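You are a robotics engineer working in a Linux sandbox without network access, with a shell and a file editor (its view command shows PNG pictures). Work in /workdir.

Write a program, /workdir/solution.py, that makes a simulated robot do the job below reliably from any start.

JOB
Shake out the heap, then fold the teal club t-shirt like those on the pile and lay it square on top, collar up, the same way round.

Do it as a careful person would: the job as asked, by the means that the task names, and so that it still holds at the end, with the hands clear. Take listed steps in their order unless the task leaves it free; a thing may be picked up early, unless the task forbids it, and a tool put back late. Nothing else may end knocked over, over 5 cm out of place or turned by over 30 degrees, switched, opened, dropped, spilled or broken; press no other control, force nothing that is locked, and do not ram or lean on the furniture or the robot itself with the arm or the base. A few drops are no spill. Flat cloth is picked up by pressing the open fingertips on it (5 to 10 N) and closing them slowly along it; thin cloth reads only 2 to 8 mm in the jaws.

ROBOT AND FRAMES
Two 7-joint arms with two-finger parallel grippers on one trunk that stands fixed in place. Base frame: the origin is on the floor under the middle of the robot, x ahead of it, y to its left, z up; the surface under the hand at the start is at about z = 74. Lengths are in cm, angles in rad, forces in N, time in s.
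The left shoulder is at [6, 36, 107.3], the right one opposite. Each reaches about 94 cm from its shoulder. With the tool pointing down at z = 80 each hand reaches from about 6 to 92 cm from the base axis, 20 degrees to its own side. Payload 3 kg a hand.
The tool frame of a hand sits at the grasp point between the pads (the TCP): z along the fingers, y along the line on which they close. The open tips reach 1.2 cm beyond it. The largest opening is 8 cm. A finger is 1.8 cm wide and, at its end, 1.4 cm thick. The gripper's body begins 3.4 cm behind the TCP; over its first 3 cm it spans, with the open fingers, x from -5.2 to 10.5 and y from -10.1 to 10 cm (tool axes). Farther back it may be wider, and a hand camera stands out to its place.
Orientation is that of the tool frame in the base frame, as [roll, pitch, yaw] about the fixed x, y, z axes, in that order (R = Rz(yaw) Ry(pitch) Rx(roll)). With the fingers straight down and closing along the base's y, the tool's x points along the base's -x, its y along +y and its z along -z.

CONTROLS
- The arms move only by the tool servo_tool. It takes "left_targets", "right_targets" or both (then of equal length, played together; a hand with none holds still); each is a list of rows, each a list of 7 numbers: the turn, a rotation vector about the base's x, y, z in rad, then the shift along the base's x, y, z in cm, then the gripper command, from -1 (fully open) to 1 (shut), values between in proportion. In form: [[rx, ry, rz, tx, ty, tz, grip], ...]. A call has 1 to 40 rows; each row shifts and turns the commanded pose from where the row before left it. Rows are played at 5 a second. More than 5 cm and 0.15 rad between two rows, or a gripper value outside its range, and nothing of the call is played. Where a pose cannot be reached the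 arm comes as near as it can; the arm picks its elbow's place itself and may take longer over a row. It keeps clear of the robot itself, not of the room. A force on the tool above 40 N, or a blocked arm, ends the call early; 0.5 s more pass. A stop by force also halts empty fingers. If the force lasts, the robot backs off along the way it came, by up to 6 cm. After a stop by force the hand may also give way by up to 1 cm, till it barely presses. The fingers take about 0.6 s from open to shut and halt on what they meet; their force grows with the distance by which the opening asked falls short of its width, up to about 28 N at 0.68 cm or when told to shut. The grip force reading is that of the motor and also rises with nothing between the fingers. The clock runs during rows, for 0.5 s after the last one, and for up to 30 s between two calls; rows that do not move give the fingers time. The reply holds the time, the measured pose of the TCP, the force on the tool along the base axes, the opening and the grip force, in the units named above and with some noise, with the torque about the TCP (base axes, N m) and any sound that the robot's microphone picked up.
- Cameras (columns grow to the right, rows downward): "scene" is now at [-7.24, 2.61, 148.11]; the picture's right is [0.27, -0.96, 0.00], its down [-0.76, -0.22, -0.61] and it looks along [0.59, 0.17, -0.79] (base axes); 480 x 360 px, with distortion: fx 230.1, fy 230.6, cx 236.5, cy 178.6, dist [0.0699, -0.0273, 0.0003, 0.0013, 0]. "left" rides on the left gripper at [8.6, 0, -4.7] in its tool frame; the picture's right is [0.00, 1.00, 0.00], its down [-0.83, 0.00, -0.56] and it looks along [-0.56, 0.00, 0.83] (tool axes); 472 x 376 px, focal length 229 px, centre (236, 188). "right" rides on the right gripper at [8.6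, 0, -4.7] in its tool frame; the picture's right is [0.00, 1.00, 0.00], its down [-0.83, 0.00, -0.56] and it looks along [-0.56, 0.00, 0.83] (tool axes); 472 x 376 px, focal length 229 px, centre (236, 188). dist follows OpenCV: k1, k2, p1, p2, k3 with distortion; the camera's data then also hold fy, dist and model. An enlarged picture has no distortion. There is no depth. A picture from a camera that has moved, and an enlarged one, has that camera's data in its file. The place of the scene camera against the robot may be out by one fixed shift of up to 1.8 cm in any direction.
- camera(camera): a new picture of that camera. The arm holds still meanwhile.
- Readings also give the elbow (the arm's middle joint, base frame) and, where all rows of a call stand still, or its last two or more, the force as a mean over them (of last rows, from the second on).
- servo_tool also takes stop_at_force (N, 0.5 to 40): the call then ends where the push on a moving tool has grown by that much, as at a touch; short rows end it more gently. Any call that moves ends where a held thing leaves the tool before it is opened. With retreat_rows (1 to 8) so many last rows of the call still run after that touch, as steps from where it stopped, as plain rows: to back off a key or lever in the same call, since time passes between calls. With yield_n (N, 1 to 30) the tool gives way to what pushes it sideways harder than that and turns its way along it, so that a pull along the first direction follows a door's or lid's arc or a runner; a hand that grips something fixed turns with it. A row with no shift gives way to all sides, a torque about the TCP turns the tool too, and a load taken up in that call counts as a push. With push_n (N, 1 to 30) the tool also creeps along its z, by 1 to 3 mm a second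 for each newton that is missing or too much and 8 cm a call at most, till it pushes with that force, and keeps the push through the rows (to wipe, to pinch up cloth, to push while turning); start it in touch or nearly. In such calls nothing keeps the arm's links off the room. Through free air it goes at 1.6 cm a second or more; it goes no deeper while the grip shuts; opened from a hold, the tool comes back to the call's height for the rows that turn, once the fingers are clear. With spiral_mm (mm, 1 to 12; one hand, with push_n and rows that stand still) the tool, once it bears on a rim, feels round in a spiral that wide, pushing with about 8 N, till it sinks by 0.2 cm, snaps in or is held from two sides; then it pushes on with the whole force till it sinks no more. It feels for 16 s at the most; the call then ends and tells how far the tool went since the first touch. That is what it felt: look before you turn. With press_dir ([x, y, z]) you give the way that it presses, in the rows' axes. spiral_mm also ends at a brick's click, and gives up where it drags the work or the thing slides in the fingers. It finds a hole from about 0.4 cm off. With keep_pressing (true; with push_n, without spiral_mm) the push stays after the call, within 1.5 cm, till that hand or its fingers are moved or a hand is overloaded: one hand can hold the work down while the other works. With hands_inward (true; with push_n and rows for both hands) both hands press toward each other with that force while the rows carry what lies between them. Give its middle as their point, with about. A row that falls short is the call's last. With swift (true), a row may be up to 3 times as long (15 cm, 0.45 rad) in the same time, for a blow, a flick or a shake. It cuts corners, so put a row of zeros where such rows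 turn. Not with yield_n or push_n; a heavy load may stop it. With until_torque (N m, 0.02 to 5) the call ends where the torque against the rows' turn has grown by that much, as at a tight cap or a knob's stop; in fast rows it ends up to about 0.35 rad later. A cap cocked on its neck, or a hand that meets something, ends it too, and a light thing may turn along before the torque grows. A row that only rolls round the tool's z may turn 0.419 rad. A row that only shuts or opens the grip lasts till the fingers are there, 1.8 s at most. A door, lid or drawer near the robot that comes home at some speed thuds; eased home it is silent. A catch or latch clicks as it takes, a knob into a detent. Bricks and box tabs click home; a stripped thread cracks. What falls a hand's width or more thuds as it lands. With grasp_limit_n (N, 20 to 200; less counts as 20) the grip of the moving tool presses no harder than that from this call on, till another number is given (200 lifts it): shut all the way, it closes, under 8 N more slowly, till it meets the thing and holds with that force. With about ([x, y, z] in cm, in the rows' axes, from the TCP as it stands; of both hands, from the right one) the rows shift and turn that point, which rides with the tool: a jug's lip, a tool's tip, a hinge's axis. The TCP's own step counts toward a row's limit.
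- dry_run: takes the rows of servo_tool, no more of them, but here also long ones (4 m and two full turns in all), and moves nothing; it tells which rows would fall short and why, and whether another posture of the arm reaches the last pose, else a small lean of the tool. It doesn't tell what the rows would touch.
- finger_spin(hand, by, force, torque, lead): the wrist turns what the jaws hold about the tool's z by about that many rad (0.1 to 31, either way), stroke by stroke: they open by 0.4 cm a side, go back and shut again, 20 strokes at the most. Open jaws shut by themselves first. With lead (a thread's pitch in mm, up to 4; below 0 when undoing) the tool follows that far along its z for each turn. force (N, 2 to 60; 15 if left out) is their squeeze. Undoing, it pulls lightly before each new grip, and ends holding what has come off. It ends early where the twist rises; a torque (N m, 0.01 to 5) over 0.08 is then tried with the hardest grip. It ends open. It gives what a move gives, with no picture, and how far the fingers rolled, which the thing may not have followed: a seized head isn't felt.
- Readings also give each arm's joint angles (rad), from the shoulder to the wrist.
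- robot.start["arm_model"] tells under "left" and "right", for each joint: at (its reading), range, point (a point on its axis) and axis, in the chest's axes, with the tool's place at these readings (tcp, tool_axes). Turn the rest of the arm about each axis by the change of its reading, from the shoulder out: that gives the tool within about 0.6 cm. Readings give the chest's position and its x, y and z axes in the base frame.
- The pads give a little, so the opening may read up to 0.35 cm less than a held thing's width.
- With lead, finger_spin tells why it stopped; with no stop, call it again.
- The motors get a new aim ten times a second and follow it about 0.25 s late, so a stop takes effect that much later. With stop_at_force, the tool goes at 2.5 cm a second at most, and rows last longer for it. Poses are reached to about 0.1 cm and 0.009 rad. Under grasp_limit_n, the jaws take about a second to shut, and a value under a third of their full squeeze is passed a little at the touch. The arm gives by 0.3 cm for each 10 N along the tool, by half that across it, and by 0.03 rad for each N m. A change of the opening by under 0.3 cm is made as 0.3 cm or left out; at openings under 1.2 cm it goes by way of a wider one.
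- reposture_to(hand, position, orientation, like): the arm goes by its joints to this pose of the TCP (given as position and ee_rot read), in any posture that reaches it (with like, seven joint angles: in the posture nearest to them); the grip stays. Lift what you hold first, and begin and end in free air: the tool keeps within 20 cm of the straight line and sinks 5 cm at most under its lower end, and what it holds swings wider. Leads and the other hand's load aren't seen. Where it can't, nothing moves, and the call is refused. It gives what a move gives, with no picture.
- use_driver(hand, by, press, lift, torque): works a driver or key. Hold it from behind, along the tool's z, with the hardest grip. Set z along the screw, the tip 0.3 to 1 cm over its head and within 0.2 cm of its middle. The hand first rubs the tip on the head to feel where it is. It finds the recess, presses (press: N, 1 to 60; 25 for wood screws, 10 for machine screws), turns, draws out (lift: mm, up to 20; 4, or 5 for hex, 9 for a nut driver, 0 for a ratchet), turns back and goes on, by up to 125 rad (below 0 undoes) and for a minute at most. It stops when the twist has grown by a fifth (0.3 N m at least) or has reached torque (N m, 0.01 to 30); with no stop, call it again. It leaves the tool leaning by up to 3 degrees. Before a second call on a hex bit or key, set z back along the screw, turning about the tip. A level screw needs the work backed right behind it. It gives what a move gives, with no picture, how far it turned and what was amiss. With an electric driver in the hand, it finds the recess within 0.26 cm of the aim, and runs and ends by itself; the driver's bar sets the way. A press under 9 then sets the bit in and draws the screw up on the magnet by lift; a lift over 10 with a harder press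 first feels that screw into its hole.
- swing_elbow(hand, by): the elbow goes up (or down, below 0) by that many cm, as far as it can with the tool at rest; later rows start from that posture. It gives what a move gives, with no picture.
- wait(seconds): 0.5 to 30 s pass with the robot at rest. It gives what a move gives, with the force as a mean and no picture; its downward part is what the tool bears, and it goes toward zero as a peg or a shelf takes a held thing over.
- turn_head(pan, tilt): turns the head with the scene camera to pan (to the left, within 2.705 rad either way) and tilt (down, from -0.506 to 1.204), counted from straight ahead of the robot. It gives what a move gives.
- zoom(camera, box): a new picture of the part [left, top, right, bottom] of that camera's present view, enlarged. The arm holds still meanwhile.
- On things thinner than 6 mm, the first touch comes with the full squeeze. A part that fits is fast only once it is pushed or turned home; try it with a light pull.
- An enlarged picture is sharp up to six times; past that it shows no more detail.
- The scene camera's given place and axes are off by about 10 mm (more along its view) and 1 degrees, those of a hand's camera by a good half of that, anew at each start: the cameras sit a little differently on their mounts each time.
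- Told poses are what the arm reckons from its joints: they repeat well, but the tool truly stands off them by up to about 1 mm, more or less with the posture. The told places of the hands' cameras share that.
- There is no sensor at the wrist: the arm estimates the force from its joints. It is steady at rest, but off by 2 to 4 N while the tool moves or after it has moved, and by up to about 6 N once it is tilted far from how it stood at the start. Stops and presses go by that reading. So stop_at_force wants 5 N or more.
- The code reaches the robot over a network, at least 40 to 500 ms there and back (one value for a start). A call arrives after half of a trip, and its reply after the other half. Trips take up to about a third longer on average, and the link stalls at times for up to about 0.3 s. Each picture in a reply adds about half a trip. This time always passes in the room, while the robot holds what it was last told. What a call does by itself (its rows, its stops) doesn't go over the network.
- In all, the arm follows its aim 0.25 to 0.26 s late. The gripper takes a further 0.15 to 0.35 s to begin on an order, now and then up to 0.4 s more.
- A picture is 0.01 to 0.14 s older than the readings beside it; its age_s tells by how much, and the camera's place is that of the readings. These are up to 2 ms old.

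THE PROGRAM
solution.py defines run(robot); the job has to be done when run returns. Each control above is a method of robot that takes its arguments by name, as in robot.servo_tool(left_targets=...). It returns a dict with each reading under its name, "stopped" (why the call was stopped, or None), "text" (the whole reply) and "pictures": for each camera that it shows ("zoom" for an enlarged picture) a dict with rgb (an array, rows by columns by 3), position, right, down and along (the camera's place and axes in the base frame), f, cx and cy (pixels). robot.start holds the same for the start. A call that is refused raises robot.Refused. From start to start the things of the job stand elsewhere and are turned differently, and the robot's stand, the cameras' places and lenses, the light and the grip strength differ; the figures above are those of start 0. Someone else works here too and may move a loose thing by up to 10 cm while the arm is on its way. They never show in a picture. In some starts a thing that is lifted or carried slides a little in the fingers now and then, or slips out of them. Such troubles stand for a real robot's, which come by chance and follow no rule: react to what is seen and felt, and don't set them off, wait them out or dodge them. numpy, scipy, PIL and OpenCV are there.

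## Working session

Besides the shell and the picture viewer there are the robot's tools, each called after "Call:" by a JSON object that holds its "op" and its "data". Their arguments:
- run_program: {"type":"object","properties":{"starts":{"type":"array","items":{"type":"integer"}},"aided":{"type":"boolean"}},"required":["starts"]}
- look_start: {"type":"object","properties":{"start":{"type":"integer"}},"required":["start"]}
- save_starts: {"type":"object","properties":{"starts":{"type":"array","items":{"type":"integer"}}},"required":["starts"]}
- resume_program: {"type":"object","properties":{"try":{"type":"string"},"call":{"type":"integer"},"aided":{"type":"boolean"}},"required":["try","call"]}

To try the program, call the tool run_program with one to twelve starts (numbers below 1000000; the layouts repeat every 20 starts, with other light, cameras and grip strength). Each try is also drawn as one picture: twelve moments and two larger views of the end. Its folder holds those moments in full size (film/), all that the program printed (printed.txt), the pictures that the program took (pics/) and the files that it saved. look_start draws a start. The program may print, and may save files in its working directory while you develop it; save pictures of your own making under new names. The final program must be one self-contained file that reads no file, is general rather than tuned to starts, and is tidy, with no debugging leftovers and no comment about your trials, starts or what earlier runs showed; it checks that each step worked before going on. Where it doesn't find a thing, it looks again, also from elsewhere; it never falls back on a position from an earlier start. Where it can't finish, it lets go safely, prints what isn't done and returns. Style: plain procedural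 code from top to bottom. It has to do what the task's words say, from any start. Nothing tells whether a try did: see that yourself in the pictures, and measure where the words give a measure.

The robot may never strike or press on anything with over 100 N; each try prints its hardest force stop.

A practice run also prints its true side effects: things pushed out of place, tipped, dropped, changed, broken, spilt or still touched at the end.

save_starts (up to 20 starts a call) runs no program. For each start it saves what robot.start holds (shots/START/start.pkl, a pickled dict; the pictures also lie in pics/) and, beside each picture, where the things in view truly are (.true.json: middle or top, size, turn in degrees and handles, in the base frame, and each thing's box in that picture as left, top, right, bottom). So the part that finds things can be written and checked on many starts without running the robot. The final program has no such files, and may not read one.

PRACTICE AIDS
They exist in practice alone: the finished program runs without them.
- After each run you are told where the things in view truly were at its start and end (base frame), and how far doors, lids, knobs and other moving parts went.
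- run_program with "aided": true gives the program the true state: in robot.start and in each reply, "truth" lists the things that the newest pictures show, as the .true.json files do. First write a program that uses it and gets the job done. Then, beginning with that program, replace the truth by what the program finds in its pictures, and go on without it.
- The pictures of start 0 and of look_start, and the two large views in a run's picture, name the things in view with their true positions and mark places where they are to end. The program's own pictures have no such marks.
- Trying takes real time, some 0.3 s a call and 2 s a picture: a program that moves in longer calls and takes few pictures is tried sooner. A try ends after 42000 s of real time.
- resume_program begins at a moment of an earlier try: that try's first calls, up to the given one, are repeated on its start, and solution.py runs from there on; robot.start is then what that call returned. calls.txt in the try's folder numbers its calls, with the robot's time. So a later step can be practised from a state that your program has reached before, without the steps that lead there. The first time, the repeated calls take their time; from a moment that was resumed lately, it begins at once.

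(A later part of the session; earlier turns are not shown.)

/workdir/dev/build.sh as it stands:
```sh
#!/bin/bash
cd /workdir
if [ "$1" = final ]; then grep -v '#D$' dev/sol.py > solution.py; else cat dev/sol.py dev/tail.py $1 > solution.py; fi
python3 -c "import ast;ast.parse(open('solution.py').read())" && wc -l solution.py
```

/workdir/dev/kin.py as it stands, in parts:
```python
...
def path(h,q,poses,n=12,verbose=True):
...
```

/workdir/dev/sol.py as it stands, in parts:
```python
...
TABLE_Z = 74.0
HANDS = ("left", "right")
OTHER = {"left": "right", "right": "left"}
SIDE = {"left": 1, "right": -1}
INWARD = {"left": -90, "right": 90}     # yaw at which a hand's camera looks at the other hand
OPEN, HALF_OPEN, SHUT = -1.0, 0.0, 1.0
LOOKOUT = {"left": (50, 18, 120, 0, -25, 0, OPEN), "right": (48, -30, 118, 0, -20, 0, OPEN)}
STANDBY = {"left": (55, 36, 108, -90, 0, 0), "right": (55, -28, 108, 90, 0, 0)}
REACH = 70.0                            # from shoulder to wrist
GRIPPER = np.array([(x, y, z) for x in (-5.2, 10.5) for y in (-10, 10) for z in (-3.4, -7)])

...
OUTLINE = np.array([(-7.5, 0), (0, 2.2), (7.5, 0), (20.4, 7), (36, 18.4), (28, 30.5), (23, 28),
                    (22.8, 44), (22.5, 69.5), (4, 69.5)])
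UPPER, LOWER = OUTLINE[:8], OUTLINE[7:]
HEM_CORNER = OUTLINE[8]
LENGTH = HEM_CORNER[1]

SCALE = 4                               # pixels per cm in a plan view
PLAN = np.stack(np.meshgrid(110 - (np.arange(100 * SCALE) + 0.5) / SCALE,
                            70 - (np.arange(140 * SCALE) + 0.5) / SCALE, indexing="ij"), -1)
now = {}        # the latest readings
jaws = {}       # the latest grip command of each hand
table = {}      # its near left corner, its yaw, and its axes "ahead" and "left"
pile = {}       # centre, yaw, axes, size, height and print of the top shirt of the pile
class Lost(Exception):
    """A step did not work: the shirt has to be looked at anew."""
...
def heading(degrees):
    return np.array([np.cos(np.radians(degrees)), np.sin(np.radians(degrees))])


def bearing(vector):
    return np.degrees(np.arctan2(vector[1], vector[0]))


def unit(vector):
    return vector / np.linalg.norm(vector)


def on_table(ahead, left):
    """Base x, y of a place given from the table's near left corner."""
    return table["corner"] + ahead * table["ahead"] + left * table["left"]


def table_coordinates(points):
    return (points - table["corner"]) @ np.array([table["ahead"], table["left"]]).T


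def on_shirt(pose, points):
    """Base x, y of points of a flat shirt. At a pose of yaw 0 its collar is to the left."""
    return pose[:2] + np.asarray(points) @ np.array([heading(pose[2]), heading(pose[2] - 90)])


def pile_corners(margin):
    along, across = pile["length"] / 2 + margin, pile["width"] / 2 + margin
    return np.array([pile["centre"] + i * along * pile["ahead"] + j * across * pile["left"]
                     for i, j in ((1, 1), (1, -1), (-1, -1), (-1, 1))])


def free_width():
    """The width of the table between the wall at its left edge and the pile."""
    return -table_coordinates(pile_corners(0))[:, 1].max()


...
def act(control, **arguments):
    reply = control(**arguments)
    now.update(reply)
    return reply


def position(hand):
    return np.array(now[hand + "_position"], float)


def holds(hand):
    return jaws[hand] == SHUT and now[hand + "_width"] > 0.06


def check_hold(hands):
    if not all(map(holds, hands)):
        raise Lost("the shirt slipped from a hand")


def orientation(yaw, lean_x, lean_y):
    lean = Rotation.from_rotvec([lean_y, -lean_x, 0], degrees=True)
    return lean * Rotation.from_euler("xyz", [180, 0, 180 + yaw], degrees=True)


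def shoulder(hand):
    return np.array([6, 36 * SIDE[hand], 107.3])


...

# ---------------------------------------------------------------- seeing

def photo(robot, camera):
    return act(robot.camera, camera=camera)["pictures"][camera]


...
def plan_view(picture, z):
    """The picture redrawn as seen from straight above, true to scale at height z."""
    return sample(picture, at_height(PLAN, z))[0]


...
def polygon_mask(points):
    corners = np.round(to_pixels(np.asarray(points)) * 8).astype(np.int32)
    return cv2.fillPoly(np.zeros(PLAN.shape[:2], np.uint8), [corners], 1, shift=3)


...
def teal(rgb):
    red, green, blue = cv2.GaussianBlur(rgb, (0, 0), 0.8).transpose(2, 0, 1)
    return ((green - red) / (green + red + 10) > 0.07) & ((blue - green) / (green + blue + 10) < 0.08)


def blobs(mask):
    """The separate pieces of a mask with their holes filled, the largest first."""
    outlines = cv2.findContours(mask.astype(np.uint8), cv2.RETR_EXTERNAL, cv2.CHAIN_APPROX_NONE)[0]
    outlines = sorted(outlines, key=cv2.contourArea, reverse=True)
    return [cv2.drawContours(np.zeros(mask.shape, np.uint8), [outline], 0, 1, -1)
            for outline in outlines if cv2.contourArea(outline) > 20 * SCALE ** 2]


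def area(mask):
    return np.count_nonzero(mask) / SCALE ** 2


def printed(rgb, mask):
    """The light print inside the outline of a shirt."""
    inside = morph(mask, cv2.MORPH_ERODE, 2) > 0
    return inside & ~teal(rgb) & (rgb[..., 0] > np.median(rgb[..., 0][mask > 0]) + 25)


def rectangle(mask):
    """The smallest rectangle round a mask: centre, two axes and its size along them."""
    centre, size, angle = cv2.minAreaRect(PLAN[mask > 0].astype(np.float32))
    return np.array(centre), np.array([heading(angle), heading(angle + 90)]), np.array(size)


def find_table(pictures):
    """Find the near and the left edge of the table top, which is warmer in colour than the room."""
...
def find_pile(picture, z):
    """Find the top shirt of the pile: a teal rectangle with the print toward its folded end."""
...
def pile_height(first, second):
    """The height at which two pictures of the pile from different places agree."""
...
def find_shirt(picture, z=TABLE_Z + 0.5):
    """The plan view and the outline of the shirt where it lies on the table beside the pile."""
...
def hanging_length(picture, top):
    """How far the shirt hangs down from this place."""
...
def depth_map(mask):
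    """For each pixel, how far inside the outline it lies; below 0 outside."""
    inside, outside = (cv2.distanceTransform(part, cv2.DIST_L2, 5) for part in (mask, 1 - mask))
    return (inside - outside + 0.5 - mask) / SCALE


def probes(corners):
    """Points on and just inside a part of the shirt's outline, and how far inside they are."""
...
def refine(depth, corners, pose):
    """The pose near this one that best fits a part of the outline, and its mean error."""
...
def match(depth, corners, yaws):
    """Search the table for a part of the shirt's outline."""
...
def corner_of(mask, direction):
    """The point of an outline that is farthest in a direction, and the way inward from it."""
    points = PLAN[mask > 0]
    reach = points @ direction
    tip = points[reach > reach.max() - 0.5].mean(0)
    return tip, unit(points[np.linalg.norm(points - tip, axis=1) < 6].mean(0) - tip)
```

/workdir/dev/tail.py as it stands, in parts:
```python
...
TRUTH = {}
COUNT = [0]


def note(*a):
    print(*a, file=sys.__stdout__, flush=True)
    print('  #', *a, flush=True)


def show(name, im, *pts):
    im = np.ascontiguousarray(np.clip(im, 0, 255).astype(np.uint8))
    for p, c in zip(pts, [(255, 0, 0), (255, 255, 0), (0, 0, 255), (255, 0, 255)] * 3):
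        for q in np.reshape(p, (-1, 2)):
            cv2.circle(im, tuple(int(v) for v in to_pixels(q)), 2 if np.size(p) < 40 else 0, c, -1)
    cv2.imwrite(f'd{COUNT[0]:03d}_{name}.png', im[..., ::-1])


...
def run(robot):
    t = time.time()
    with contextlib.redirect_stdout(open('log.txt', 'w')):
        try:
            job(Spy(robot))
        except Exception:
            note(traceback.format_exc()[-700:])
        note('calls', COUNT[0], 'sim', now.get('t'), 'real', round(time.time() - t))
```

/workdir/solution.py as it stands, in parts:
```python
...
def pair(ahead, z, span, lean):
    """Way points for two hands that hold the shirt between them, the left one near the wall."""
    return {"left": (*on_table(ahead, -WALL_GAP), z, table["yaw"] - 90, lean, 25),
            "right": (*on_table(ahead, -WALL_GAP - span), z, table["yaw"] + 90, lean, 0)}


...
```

View /workdir/m0.png

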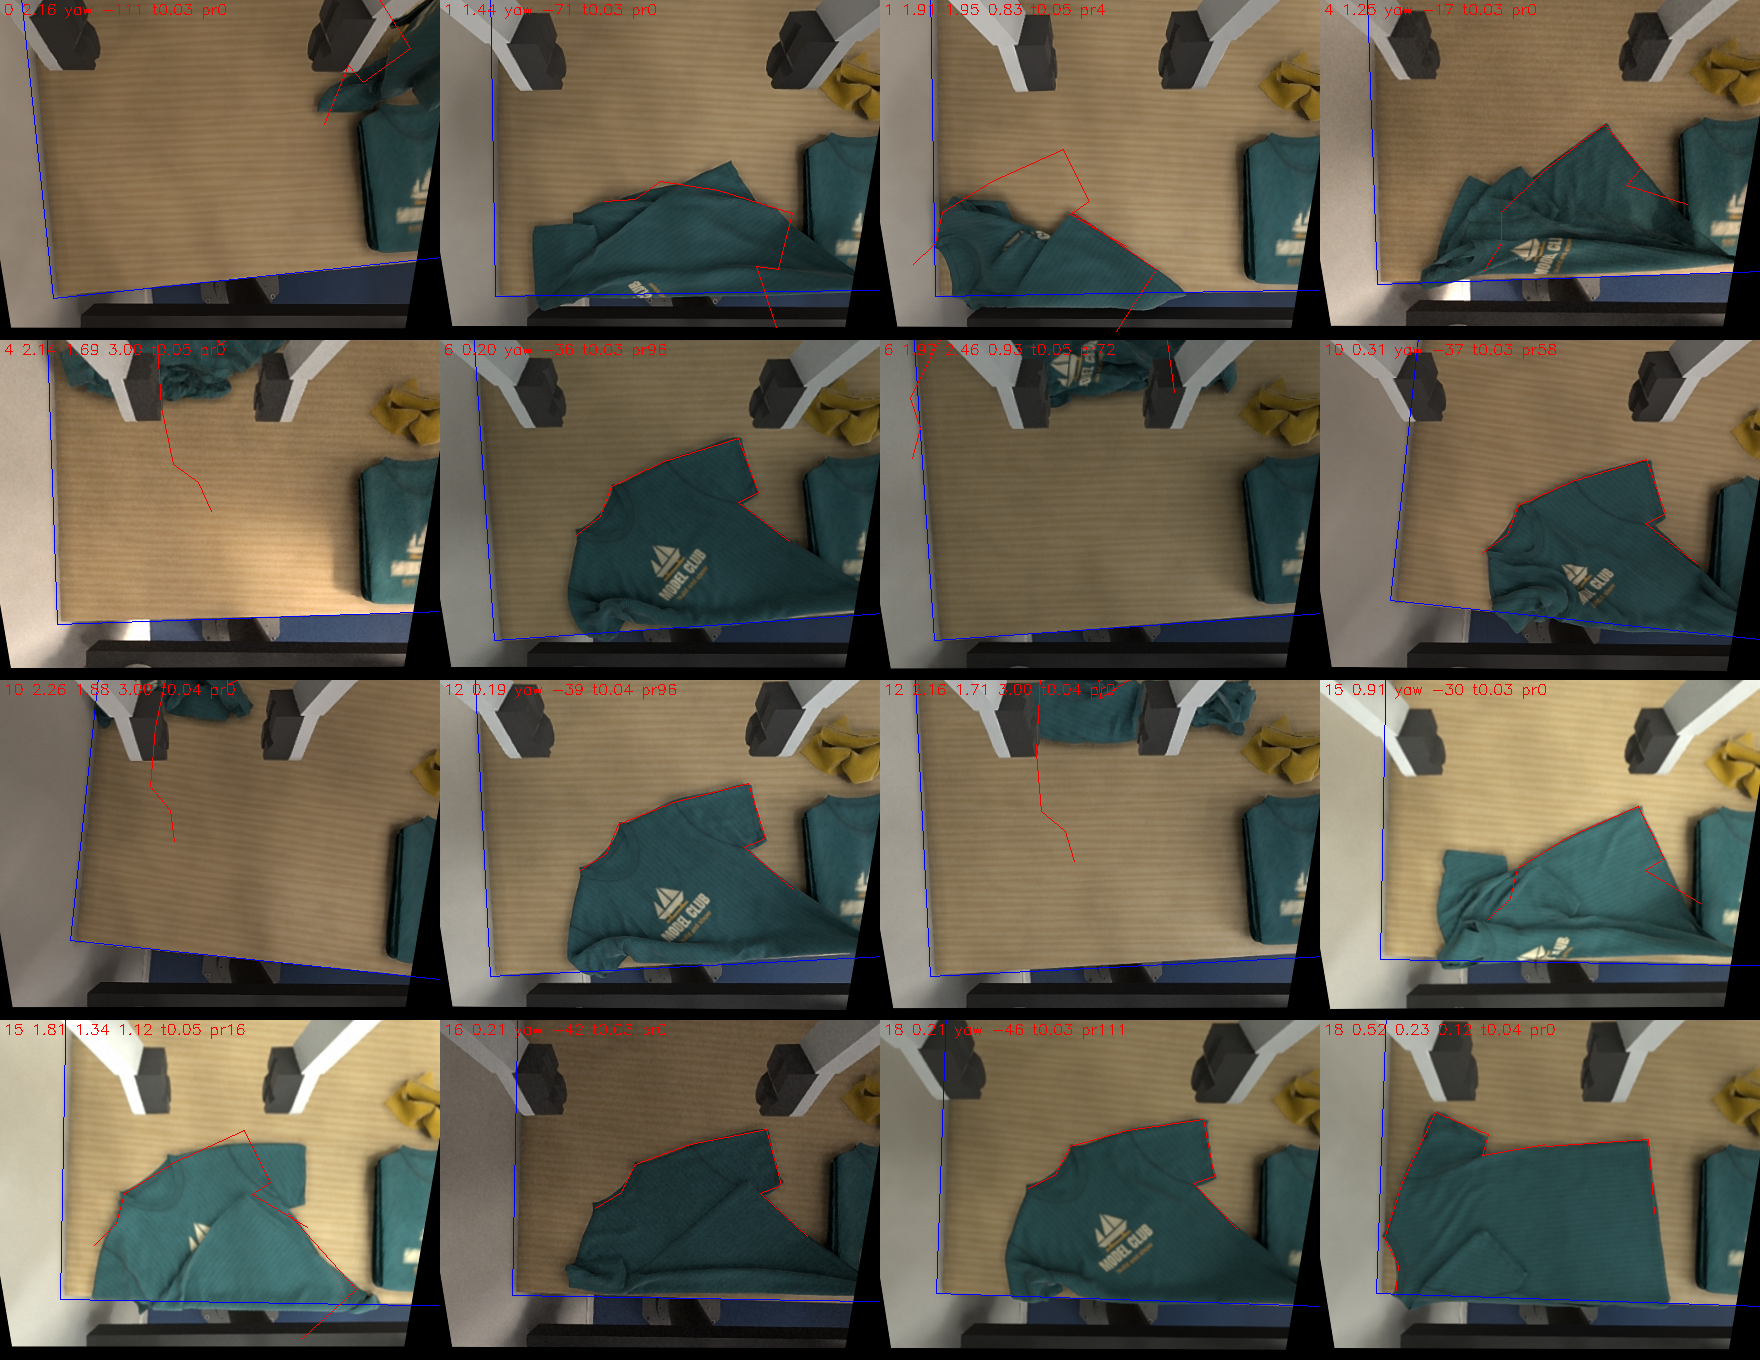

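```bash
cd /workdir && python3 - <<'E'
s=open('dev/sol.py').read()
a=s.index('def shoulder(hand):'); b=s.index('# ---------------------------------------------------------------- seeing')
s=s[:a]+'''def whereabouts(hand):
    """The way point at which the hand stands, with a yaw in the range that its wrist has."""
    turn = Rotation.from_euler("xyz", now[hand + "_ee_rot"])
    tool = turn.apply([0, 0, 1])
    lean = np.degrees(np.arccos(np.clip(-tool[2], -1, 1))) * heading(bearing(tool))
    upright = Rotation.from_rotvec([-lean[1], lean[0], 0], degrees=True) * turn
    lowest = -180 - 45 * SIDE[hand]
    yaw = (bearing(upright.apply([-1, 0, 0])) - lowest) % 360 + lowest
    return np.array([*position(hand), yaw, *lean])


def raised(hand, by):
    return whereabouts(hand) + [0, 0, by, 0, 0, 0]


def outward(hand, point):
    """The level vector from the arm's shoulder to a point."""
    return np.array(point[:2]) - [6, 36 * SIDE[hand]]


def in_reach(hand, point):
    tool = orientation(*point[3:6]).apply([0, 0, 1])
    offset = np.array([*outward(hand, point), point[2] - SHOULDER_Z]) - 20.7 * tool
    return np.hypot(offset @ tool, np.linalg.norm(np.cross(offset, tool)) - 8.8) < REACH


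def allowed(hand, point):
    """A way point brought within the arm's reach, and clear of the wall and the table."""
    point = np.array(point[:6], float)
    while not in_reach(hand, point):
        point[:2] -= 0.3 * unit(outward(hand, point))
    corners = point[:3] + orientation(*point[3:]).apply(GRIPPER)
    point[2] += max(TABLE_Z + 0.5 - corners[:, 2].min(), 0)
    if table:
        point[:2] -= max(table_coordinates(corners[:, :2])[:, 1].max() + 1, 0) * table["left"]
    return point


def carrying(hand, x, y, z):
    """A way point with the tool leaning outward as far as height and reach call for."""
    out = outward(hand, (x, y))
    lean = np.clip((z - 110) * 1.2, 0, 70) + np.clip((np.linalg.norm(out) - 65) * 1.2, 0, 25)
    return (x, y, z, INWARD[hand], *(lean * unit(out)))


def play(robot, rows, **options):
    """Play the rows of one or both hands, up to where something stops them."""
    for first in range(0, len(next(iter(rows.values()))), 40):
        targets = {hand + "_targets": part[first:first + 40] for hand, part in rows.items()}
        if act(robot.servo_tool, **targets, **options)["stopped"]:
            return


def move(robot, paths, step=9.0, **options):
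    """Lead the hands together through their way points, at most `step` cm a row, and tell
    whether they arrived.

    A seventh number in a way point is a new grip command. A way point that is given
    twice makes a row at rest.
    """
    swift = step > 5
    last = {hand: whereabouts(hand) for hand in paths}
    rows = {hand: [] for hand in paths}
    for index in range(max(map(len, paths.values()))):
        points = {hand: path[min(index, len(path) - 1)] for hand, path in paths.items()}
        goals = {hand: allowed(hand, point) for hand, point in points.items()}
        changes = np.array([goals[hand] - last[hand] for hand in paths])
        shift = np.linalg.norm(changes[:, :3], axis=1).max()
        turn = (abs(changes[:, 3]) + np.linalg.norm(changes[:, 4:], axis=1)).max()
        count = int(np.ceil(max(1, shift / step, turn / (18 if swift else 8))))
        for hand, point in points.items():
            if len(point) > 6:
                jaws[hand] = point[6]
            track = np.linspace(last[hand], goals[hand], count + 1)
            for start, end in zip(track, track[1:]):
                turn = (orientation(*end[3:]) * orientation(*start[3:]).inv()).as_rotvec()
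                rows[hand].append([*turn.tolist(), *(end - start)[:3].tolist(), float(jaws[hand])])
        last = goals
    play(robot, rows, **options, **({"swift": True} if swift else {}))
    if not options and any(np.linalg.norm(position(h) - last[h][:3]) > 1.5 for h in paths): note('SHORT', {h[0]: (position(h).round().tolist(), last[h][:3].round().tolist()) for h in paths}, now['stopped'], [f.name for f in traceback.extract_stack()[-3:-1]])  #D
    return all(np.linalg.norm(position(hand) - last[hand][:3]) < 1.5 for hand in paths)


def shake(robot, hands):
    strokes = [-10, 0, 10, 0] * 2
    play(robot, {hand: [[0, 0, 0, 0, 0, z, jaws[hand]] for z in strokes] for hand in hands},
         swift=True)
    check_hold(hands)


def let_go(robot, hands, grip=OPEN):
    jaws.update({hand: grip for hand in hands})
    play(robot, {hand: [[0, 0, 0, 0, 0, 0, grip]] for hand in hands})


def withdraw(robot, hands, grip=OPEN):
    """Let go, and take the hands up to where they can look at the table."""
    let_go(robot, hands, grip)
    paths = {}
    for hand in hands:
        x, y, z, yaw = whereabouts(hand)[:4]
        clear = (max(x, 45), np.clip(y, -45, 35), max(z + 8, 102), yaw, 0, 0)
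        paths[hand] = [raised(hand, 3), raised(hand, 8), clear, LOOKOUT[hand]]
    move(robot, paths)


def pinch(robot, places, grip=HALF_OPEN):
    """Press the open fingertips on the cloth at (x, y, yaw, lean x, lean y) and close them."""
    paths = {}
    for hand, (x, y, *angles) in places.items():
        back = orientation(*angles).apply([0, 0, -1])
        paths[hand] = [(*([x, y, TABLE_Z] + above * back), *angles, grip) for above in (11, 11, 5, 2.5)]
        if np.linalg.norm(allowed(hand, paths[hand][-1])[:2] - paths[hand][-1][:2]) > 2.5:
            note('pinch out of reach', hand, np.round(places[hand], 1))  #D
            return False
    if not move(robot, paths):
        return False
    closing = [grip] * 3 + np.linspace(grip, SHUT, 6)[1:].tolist()
    jaws.update({hand: SHUT for hand in places})
    play(robot, {hand: [[0, 0, 0, 0, 0, 0, g] for g in closing] for hand in places}, push_n=7)
    note('pinch', traceback.extract_stack()[-2].name, {h[0]: (position(h).round(1).tolist(), now[h + '_width']) for h in places})  #D
    return all(map(holds, places))


def line(gap, span):
    """How the hands hold a line of the shirt that runs from the wall toward the pile:
    for each its place to the left, its yaw and its lean to the left."""
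    left = (90, 0) if whereabouts("left")[3] > 0 else (-90, 25)
    return {"left": (-gap, table["yaw"] + left[0], left[1]),
            "right": (-gap - span, table["yaw"] + 90, -10)}


def station(hold, hand, ahead, height, lean):
    left, yaw, lean_left = hold[hand]
    return (*on_table(ahead, left), TABLE_Z + height, yaw, lean, lean_left)


def carry(robot, hold, stations, step=8):
    """Carry the held line through stations of (ahead, height, lean), or pairs of such."""
    pairs = [np.broadcast_to(both, (2, 3)) for both in stations]
    paths = {hand: [station(hold, hand, *pair[index]) for pair in pairs]
             for index, hand in enumerate(HANDS)}
    arrived = move(robot, paths, step)
    check_hold(HANDS)
    if not arrived:
        raise Lost("the arms were held up")


'''+s[b:]
s=s.replace('''REACH = 70.0                            # from shoulder to wrist
''','''SHOULDER_Z = 107.3
REACH = 70.3                            # from shoulder to wrist
''')
s+='''

def find_strip(picture):
    """Measure the shirt with its sides folded in: its pose, its length, its near and far edge
    at STRIP_ROWS, and how far its print is off the middle."""
    rgb, mask = find_shirt(picture, TABLE_Z + 1.2)
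    centre, axes, size = rectangle(mask)
    up = axes[size.argmax()] * np.sign(axes[size.argmax()][1])
    pose = np.array([*(centre + up * size.max() / 2), bearing(up) - 90])
    across, down = np.moveaxis((PLAN - pose[:2]) @ np.array([heading(pose[2]), -up]).T, -1, 0)
    cuts = [across[(mask > 0) & (abs(down - row) < 2)] for row in STRIP_ROWS]
    motif = printed(rgb, mask)
    show('strip', rgb)  #D
    if min(map(len, cuts)) == 0 or area(motif) < 30:
        raise Lost("the sides did not fold")
    edges = np.array([(cut.min(), cut.max()) for cut in cuts])
    return pose, size.max(), edges, across[motif].mean() - edges[1:4].mean()


# ---------------------------------------------------------------- shaking out

def survey(robot):
    """Measure the table and the pile with the hand cameras."""
    move(robot, {hand: [LOOKOUT[hand]] for hand in HANDS})
    find_table([photo(robot, hand) for hand in HANDS])
    for x, y in ((48, -30), (55, -45), (55, -15), (68, -30)):
        move(robot, {"right": [(x, y, *LOOKOUT["right"][2:])]})
        if find_pile(photo(robot, "right"), TABLE_Z + 4):
            break
    else:
        raise Lost("the pile was not found")
    views = []
    for offset in (-10, 10):
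        move(robot, {"right": [(*(pile["centre"] + [2, offset]), 114, 0, -20, 0)]})
        views.append(photo(robot, "right"))
    find_pile(views[1], pile_height(*views))
    note('pile', {k: np.round(v, 1).tolist() for k, v in pile.items() if k not in ('ahead', 'left')}, 'free', round(free_width(), 1))  #D
    act(robot.turn_head, pan=0.1, tilt=0.5)


def overview(robot):
    if np.linalg.norm(position("left") - LOOKOUT["left"][:3]) > 1:
        move(robot, {"left": [LOOKOUT["left"]]})
    return photo(robot, "left")


def grab_heap(robot):
    """Take the top of the heap, or the middle of a shirt that lies low; tell with which hand."""
    for height in (7, 6, 4, 0, 0):
        rgb, mask = find_shirt(overview(robot), TABLE_Z + 0.8 * height)
        x, y = PLAN.reshape(-1, 2)[depth_map(mask).argmax()]
        show('heap', rgb, (x, y))  #D
        hand = "right" if np.linalg.norm(outward("right", (x, y))) < 72 else "left"
        yaw = -60 * SIDE[hand]
        move(robot, {OTHER[hand]: [STANDBY[OTHER[hand]]],
                     hand: [(x, y - 15 * (hand == "right"), 105, yaw, 0, 0, OPEN)]})
        if height:
            down = (x, y, TABLE_Z + height, yaw, 0, 0)
            move(robot, {hand: [(x, y, 96, yaw, 0, 0), down, down] + [(*down, SHUT)] * 5})
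        else:
            pinch(robot, {hand: (x, y, yaw, 0, 0)})
        if holds(hand):
            return hand
        withdraw(robot, [hand])
    raise Lost("the heap could not be gripped")


def hang(robot, hand):
    """Let the shirt hang from this hand alone, shake it, and tell how long it hangs."""
    other = OTHER[hand]
    top = carrying(hand, *((55, 3) if hand == "left" else (47, 15)), 161)
    halfway = carrying(hand, 55, 10 * SIDE[hand], 112)
    if jaws[other] == SHUT:
        beside = carrying(other, 55, 20 * SIDE[other], 114)
        move(robot, {hand: [halfway], other: [beside] + [(*beside, OPEN)] * 3}, step=8)
        move(robot, {hand: [top], other: [STANDBY[other]]}, step=8)
    else:
        move(robot, {hand: [halfway, top], other: [STANDBY[other]]}, step=8)
    shake(robot, [hand])
    return hanging_length(photo(robot, "scene"), position(hand))


def trail(robot, hand, length):
    """Draw the hanging shirt's lowest part over the table, so that its tip lies straight."""
    z, other = TABLE_Z + length, OTHER[hand]
    start, end = ((52, -10), (56, 33)) if hand == "left" else ((47, 18), (49, -26))
    closer = (52, 19 * SIDE[other] + 4, 106, INWARD[other], 0, 0, OPEN)
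    move(robot, {hand: [carrying(hand, *start, z + 7), carrying(hand, *end, z - 22)],
                 other: [STANDBY[other], closer]}, step=7)
    check_hold([hand])


def take_tip(robot, hand):
    """Pinch the end of the shirt that points to this hand's side."""
    for inset in (2.0, 3.5):
        rgb, mask = find_shirt(photo(robot, hand))
        tip, inward = corner_of(mask, np.array([0, SIDE[hand]]))
        yaw = INWARD[hand] + np.clip(bearing(inward) - INWARD[hand], -40, 40)
        x, y = tip + inset * inward
        show('tip', rgb, tip, (x, y))  #D
        if pinch(robot, {hand: (x, y, yaw, 0, 0)}, grip=-0.5):
            return
        move(robot, {hand: [(*raised(hand, 8), OPEN),
                            (x, y + 15 * SIDE[hand], 106, INWARD[hand], 0, 0)]})
    raise Lost("the tip of the shirt could not be pinched")


def take_lowest(robot, hand):
    """Hang the shirt from one hand and take its lowest point with the other; tell how far apart
    the two holds are."""
    length = hang(robot, hand)
    note('hang', hand, length, 'true', truly(hand))  #D
    trail(robot, hand, length)
    take_tip(robot, OTHER[hand])
    return length


def stretch(robot, gap, guess):
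    """Lift the shirt between both hands, draw it taut and shake it; tell how it is held."""
    hold = line(gap, guess - 6)
    between = {hand: (58, 8 + 0.3 * guess * SIDE[hand], 112, hold[hand][1], 0, 0) for hand in HANDS}
    move(robot, {hand: [between[hand], station(hold, hand, 42, 64, 35)] for hand in HANDS}, step=8)
    for _ in range(2):
        check_hold(HANDS)
        slack = np.array(now["left_ft_force"])
        move(robot, {"right": [station(line(gap, guess + 12), "right", 42, 64, 35)]},
             step=1, stop_at_force=5)
        note('stretch', round(guess, 1), '->', np.linalg.norm(position("left") - position("right")).round(1), (now['left_ft_force'] - slack).round(1), now['right_ft_force'])  #D
        if (slack - now["left_ft_force"])[1] > 1.2:
            break
    hold = line(gap, np.linalg.norm(position("left") - position("right")) - 2.5)
    carry(robot, hold, [(42, 64, 35)])
    shake(robot, HANDS)
    note('   holds', truly('left'), truly('right'))  #D
    return hold


def take_corner(robot, mask):
    """Let go of the shirt and pinch its farthest corner; tell with which hand."""
    tip, inward = corner_of(mask, table["ahead"])
    place = tip + 2.5 * inward
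    hand = "left" if place[1] > 5 else "right"
    if holds("right"):
        move(robot, {"right": [(*on_table(8, 12 - free_width()), 82, 90, -20, 0)]})
    withdraw(robot, ["right"])
    out = unit(outward(hand, place))
    move(robot, {"left": [STANDBY["left"]]})
    if not pinch(robot, {hand: (*place, bearing(out), *(12 * out))}):
        raise Lost("the corner could not be pinched")
    return hand


def take_side(robot, hand):
    """Bring the hands to a shoulder and the hem corner below it, from a hold anywhere.

    The points that hang lowest from each other are a hem corner and the opposite sleeve. Laid
    down by these, the shirt shows its other sleeve and shoulder spread out.
    """
    for _ in range(6):
        hold = stretch(robot, 10, take_lowest(robot, hand))
        carry(robot, hold, [(55, 53, 40), (8, 11, -22)], step=7)
        withdraw(robot, ["left"])
        rgb, mask = find_shirt(overview(robot))
        pose, error = match(depth_map(mask), UPPER, range(-70, -9, 5))
        hem = np.linalg.norm(on_shirt(pose, HEM_CORNER) - position("right")[:2])
        show('diagonal', rgb, on_shirt(pose, probes(UPPER)[0]), position('right')[:2])  #D
        note('diagonal', round(error, 2), round(hem, 1), pose.round())  #D
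        if error < 0.6 and hem < 13 and holds("right"):
            if not pinch(robot, {"left": (*on_shirt(pose, SHOULDER_HOLD), pose[2] + 90, 0, 0)}):
                raise Lost("the shoulder could not be pinched")
            return stretch(robot, collar_gap() + SHOULDER_HOLD[1], 62)
        hand = take_corner(robot, mask)
    raise Lost("the shirt did not hang out")


def collar_gap():
    """How far from the wall the collar of the laid out shirt is to be."""
    room = free_width() - LENGTH
    return max(room / 2, room - 3)


def lay_flat(robot, hold):
    """Swing the hanging shirt out and draw it over the table toward the robot."""
    carry(robot, hold, [(66, 62, 55), (34, 31, 10), (4, 4.5, -22)])
    withdraw(robot, HANDS)


def take_line(robot, upper, lower, ends):
    """Pinch the flat shirt at two points of its far side and lift it; tell how it is held."""
    left, right = on_shirt(upper, ends[0]), on_shirt(lower, ends[1])
    if not pinch(robot, {"left": (*left, upper[2] + 90, 0, 0),
                         "right": (*right, lower[2] + 90, 0, -10)}):
        raise Lost("the side could not be pinched")
    hold = line(collar_gap() + ends[0][1], np.linalg.norm(left - right) + 0.5)
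    move(robot, {hand: [raised(hand, 6), station(hold, hand, 38, 30, 0),
                        station(hold, hand, 44, 60, 30)] for hand in HANDS}, step=8)
    check_hold(HANDS)
    return hold


def turn_print_up(robot):
    """Turn the laid out shirt over till it lies flat with its print up; tell the poses of its
    upper and its lower part."""
    for _ in range(4):
        rgb, mask = find_shirt(overview(robot))
        depth = depth_map(mask)
        pose = match(depth, OUTLINE, range(-28, 29, 4))[0]
        (upper, upper_error), (lower, lower_error) = (refine(depth, part, pose) for part in (UPPER, LOWER))
        twist = abs(upper[2] - lower[2])
        show('flat', rgb, on_shirt(upper, probes(UPPER)[0]), on_shirt(lower, probes(LOWER)[0]))  #D
        note('flat', round(upper_error, 2), round(lower_error, 2), upper.round(1), lower.round(1), 'print', area(printed(rgb, mask)))  #D
        if upper_error > 1.1 or lower_error > 0.9 or twist > 25:
            break
        if area(printed(rgb, mask)) > 25 and upper_error < 0.65 and lower_error < 0.6:
            return upper, lower
        hold = take_line(robot, upper, lower, (SHOULDER_HOLD, HEM_CORNER - 2))
        shake(robot, HANDS)
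        lay_flat(robot, hold)
    raise Lost("the shirt does not lie flat")


# ---------------------------------------------------------------- folding

def lay_folded(robot, hold, widths):
    """Lay down a shirt that hangs from its far fold line: first its lower flap toward the robot,
    then the body back over it. The upper flap goes under the body by itself."""
    def both(ahead, share, height, lean):
        return [(ahead + share * width, height + (1 - share) * width, lean) for width in widths]

    carry(robot, hold, [(46, 54, 25), both(6, 0, -1, -20)], step=5)
    photo(robot, 'right')  #D
    carry(robot, hold, [both(15, 0, -1, -15), both(15, 0.7, -1, -15)], step=3.5)
    photo(robot, 'right')  #D
    carry(robot, hold, [both(15, 1, 2.6, -18)], step=2.5)
    photo(robot, 'right')  #D
    withdraw(robot, HANDS, HALF_OPEN)


def fold_sides(robot, upper, lower):
    """Fold both sides under, to the width of the pile; tell how the strip lies."""
    half = pile["width"] / 2
    ends = (half, 5.6), (half, LENGTH - 1.8)
    widths = np.full(2, pile["width"])
    for _ in range(3):
        lay_folded(robot, take_line(robot, upper, lower, ends), widths)
        pose, length, edges, off_middle = find_strip(overview(robot))
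        excess = edges[:, 1] - edges[:, 0] - pile["width"]
        note('strip', widths.round(1), 'len', round(length, 1), 'near', table_coordinates(on_shirt(pose, np.c_[edges[:, 0], STRIP_ROWS]))[:, 0].round(1), 'excess', excess.round(1), 'off', round(off_middle, 1))  #D
        if abs(excess).max() < 1.6 and abs(off_middle) < 2:
            return pose, length, edges
        widths -= np.clip([excess[:2].mean(), excess[-2:].mean()], -5, 5)
        upper = lower = pose
        ends = (edges[0, 1] - 1, 5.6), (edges[-1, 1] - 1, length - 1.8)
    return pose, length, edges  #D
    raise Lost("the sides did not fold evenly")


def look_at_pile(robot, z):
    """The plan view of the pile, its outline and the middle of the print on top."""
    move(robot, {"right": [(*(pile["centre"] + [2, 0]), 114, 0, -20, 0, OPEN)]})
    rgb = plan_view(photo(robot, "right"), z)
    pieces = blobs(teal(rgb) & (polygon_mask(pile_corners(12)) > 0))
    motif = printed(rgb, pieces[0]) if pieces else np.zeros(1)
    show('pile', rgb, pile_corners(0), pile['motif'])  #D
    if area(motif) < 30:
        raise Lost("no print shows on the pile")
    return pieces[0], PLAN[motif].mean(0)


def abreast(centre, z, yaw, span, lean_x, lean_y=0):
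    """Way points for two hands side by side that face along a yaw."""
    return {hand: (*(centre + SIDE[hand] * span / 2 * heading(yaw + 90)), z,
                   yaw + INWARD[hand], lean_x, lean_y * (hand == "left")) for hand in HANDS}


def move_abreast(robot, stations, step):
    points = [abreast(*entry) for entry in stations]
    arrived = move(robot, {hand: [point[hand] for point in points] for hand in HANDS}, step)
    check_hold(HANDS)
    if not arrived:
        raise Lost("the arms were held up")


def fold_onto_pile(robot, pose, length, edges):
    """Lift the strip by its half line, turn its upper half away from the robot, and lay it on
    the pile from the collar to the fold."""
    near, far = edges[len(edges) // 2] + [2, -2]
    left, right = on_shirt(pose, [(near, length / 2 + 0.5), (far, length / 2 + 0.5)])
    yaw = pose[2]
    lean = next((lean for lean in (0, 10, 20)
                 if in_reach("right", (*right, TABLE_Z + 1, yaw + 180, lean, 0))), 30)
    if not pinch(robot, {"left": (*left, yaw, 0, 0),
                         "right": (*right, yaw + 180, *(lean * heading(yaw)))}):
        raise Lost("the half line could not be pinched")
    middle, span = (left + right) / 2, far - near + 0.3
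    move(robot, {hand: [raised(hand, 5)] for hand in HANDS}, step=3)

    def over_pile(back, height, *leans):
        centre = pile["centre"] + (pile["length"] / 2 - back) * pile["ahead"]
        return (centre, pile["z"] + height, pile["yaw"], span, *leans)

    move_abreast(robot, [(middle - [2, 4], TABLE_Z + 41, yaw + 90, span, 20)], step=4)
    photo(robot, 'scene')  #D
    move_abreast(robot, [(middle + [3, -24], pile["z"] + 41, 45, span, 25),
                         over_pile(8, 41, 45, -15), over_pile(-4, 40, 50, -20)], step=4)
    photo(robot, 'scene')  #D
    move_abreast(robot, [over_pile(-4, 36, 50, -20), over_pile(4, 31, 40, -15),
                         over_pile(21, 13, 10), over_pile(pile["length"] - 2.5, 4, -10)], step=3)
    photo(robot, 'scene'), photo(robot, 'right')  #D
    let_go(robot, HANDS, HALF_OPEN)
    move(robot, {hand: [raised(hand, 10)] for hand in HANDS}, step=4)
    move(robot, {"left": [(45, -10, 105, -90, 0, 0), LOOKOUT["left"]],
                 "right": [(45, -45, 105, 90, 0, 0), LOOKOUT["right"]]})


def take_up_again(robot):
    """After a mishap, get the shirt into one hand; tell which."""
    holding = [hand for hand in HANDS if holds(hand)]
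    free = [hand for hand in HANDS if hand not in holding[:1]]
    let_go(robot, free)
    for hand in free:
        move(robot, {hand: [raised(hand, np.clip(100 - position(hand)[2], 0, 12)), STANDBY[hand]]})
    hand = holding[0] if holding else grab_heap(robot)
    take_lowest(robot, hand)
    return OTHER[hand]


def run(robot):
    now.update(robot.start)
    jaws.update(left=OPEN, right=OPEN)
    survey(robot)
    for attempt in range(6):
        try:
            if attempt == 0:
                hand = grab_heap(robot)
                take_lowest(robot, hand)
                hand = OTHER[hand]
            else:
                hand = take_up_again(robot)
            lay_flat(robot, take_side(robot, hand))
            strip = fold_sides(robot, *turn_print_up(robot))
            moved = look_at_pile(robot, pile["z"])[1] - pile["motif"]
            note('pile moved', moved.round(1))  #D
            fold_onto_pile(robot, *strip)
            outline, motif = look_at_pile(robot, pile["z"] + 2)
            note('placed', (motif - pile['motif']).round(1), [np.round(v, 1).tolist() for v in rectangle(outline)[::2]])  #D
            return
        except Lost as trouble:
            note('LOST', trouble, 't', now['t'])  #D
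            print("Starting over:", trouble)
'''
s=s.replace('''LENGTH = HEM_CORNER[1]
''','''LENGTH = HEM_CORNER[1]
SHOULDER_HOLD = np.array([19.5, 8.6])
STRIP_ROWS = (8, 17, 26, 35, 44, 53, 62)
''')
s=s.replace('''    now.update(reply)
    return reply
''','''    now.update(reply)
    if (now.get('t') or 0) > T_LIMIT: raise RuntimeError('time limit')  #D
    return reply
''')
open('dev/sol.py','w').write(s)
t=open('dev/tail.py').read()
t=t.replace('''COUNT = [0]
''','''COUNT = [0]
T_LIMIT = 400


def truly(hand):
    th = TRUTH.get('teal club t-shirt')
    return th and np.linalg.norm(np.array(th['own_corners'] + [th['neck']]) - position(hand), axis=1).round().astype(int).tolist()
''')
t=t.replace("note(traceback.format_exc()[-700:])","note(traceback.format_exc()[-400:])")
open('dev/tail.py','w').write(t)
E
dev/build.sh; sed -n 1,12p runs/008_start5/log.txt | cut -c1-200; cat runs/008_start5/calls.txt | head -20 | cut -c1-150
```

```text
877 solution.py
[1] servo_tool survey rows 3 real 2 t 1.2 
     l [ 50.   18.1 120. ] w 8.01 F [-1.5, 3.3, 1.3] elb [ 14.  33. 139.] q [0.13 0.01 0.2  1.69 0.13 1.86 0.34]
     r [ 48.  -29.9 118. ] w 8.01 F [0.1, 0.8, 0.1] elb [  8. -36. 140.] q [ 0.2  -0.2  -0.07  1.97  0.03  1.71  0.13]
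     TRUE [[56.0, 8.0, 74.3], [45.7, 5.2, 74.2], [54.4, 19.7, 75.2], [53.7, 1.2, 74.1]] neck [35.7, 9.9, 74.4] open 0.12 top 88.4
[2] camera survey/photo rows 0 real 1 t None 
     TRUE [[56.0, 8.0, 74.3], [45.7, 5.2, 74.2], [54.4, 19.7, 75.2], [53.7, 1.2, 74.1]] neck [35.7, 9.9, 74.4] open 0.12 top 88.4
[3] camera survey/photo rows 0 real 1 t None 
     TRUE [[56.0, 8.0, 74.3], [45.7, 5.2, 74.2], [54.4, 19.7, 75.2], [53.7, 1.2, 74.1]] neck [35.7, 9.9, 74.4] open 0.12 top 88.4
[4] servo_tool survey rows 2 real 2 t 3.3 
     l [ 50.   18.1 120. ] w 8.01 F [-1.0, 3.0, 1.5] elb [ 14.  33. 139.] q [0.13 0.01 0.2  1.68 0.14 1.86 0.34]
     r [ 49.3 -44.9 114. ] w 8.01 F [-0.6, 0.1, 1.0] elb [ 10. -38. 140.] q [ 0.07 -0.14 -0.23  2.   -0.08  1.62 -0.14]
     TRUE [[56.0, 8.0, 74.3], [45.7, 5.2, 74.2], [54.4, 19.7, 75.2], [53.7, 1.2, 74.1]] neck [35.7, 9.9, 74.4] open 0.12 top 88.4
1 1.2 s servo_tool
2 1.4 s camera
3 1.8 s camera
4 3.3 s servo_tool
5 3.5 s camera
6 5.0 s servo_tool
7 5.2 s camera
8 6.8 s turn_head
9 7.8 s servo_tool
10 8.0 s camera
11 14.6 s servo_tool
12 17.7 s servo_tool
13 21.4 s servo_tool
14 21.6 s camera
15 25.4 s servo_tool
16 25.7 s camera
17 27.9 s servo_tool
18 36.3 s servo_tool
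19 36.5 s camera
20 39.8 s servo_tool
```

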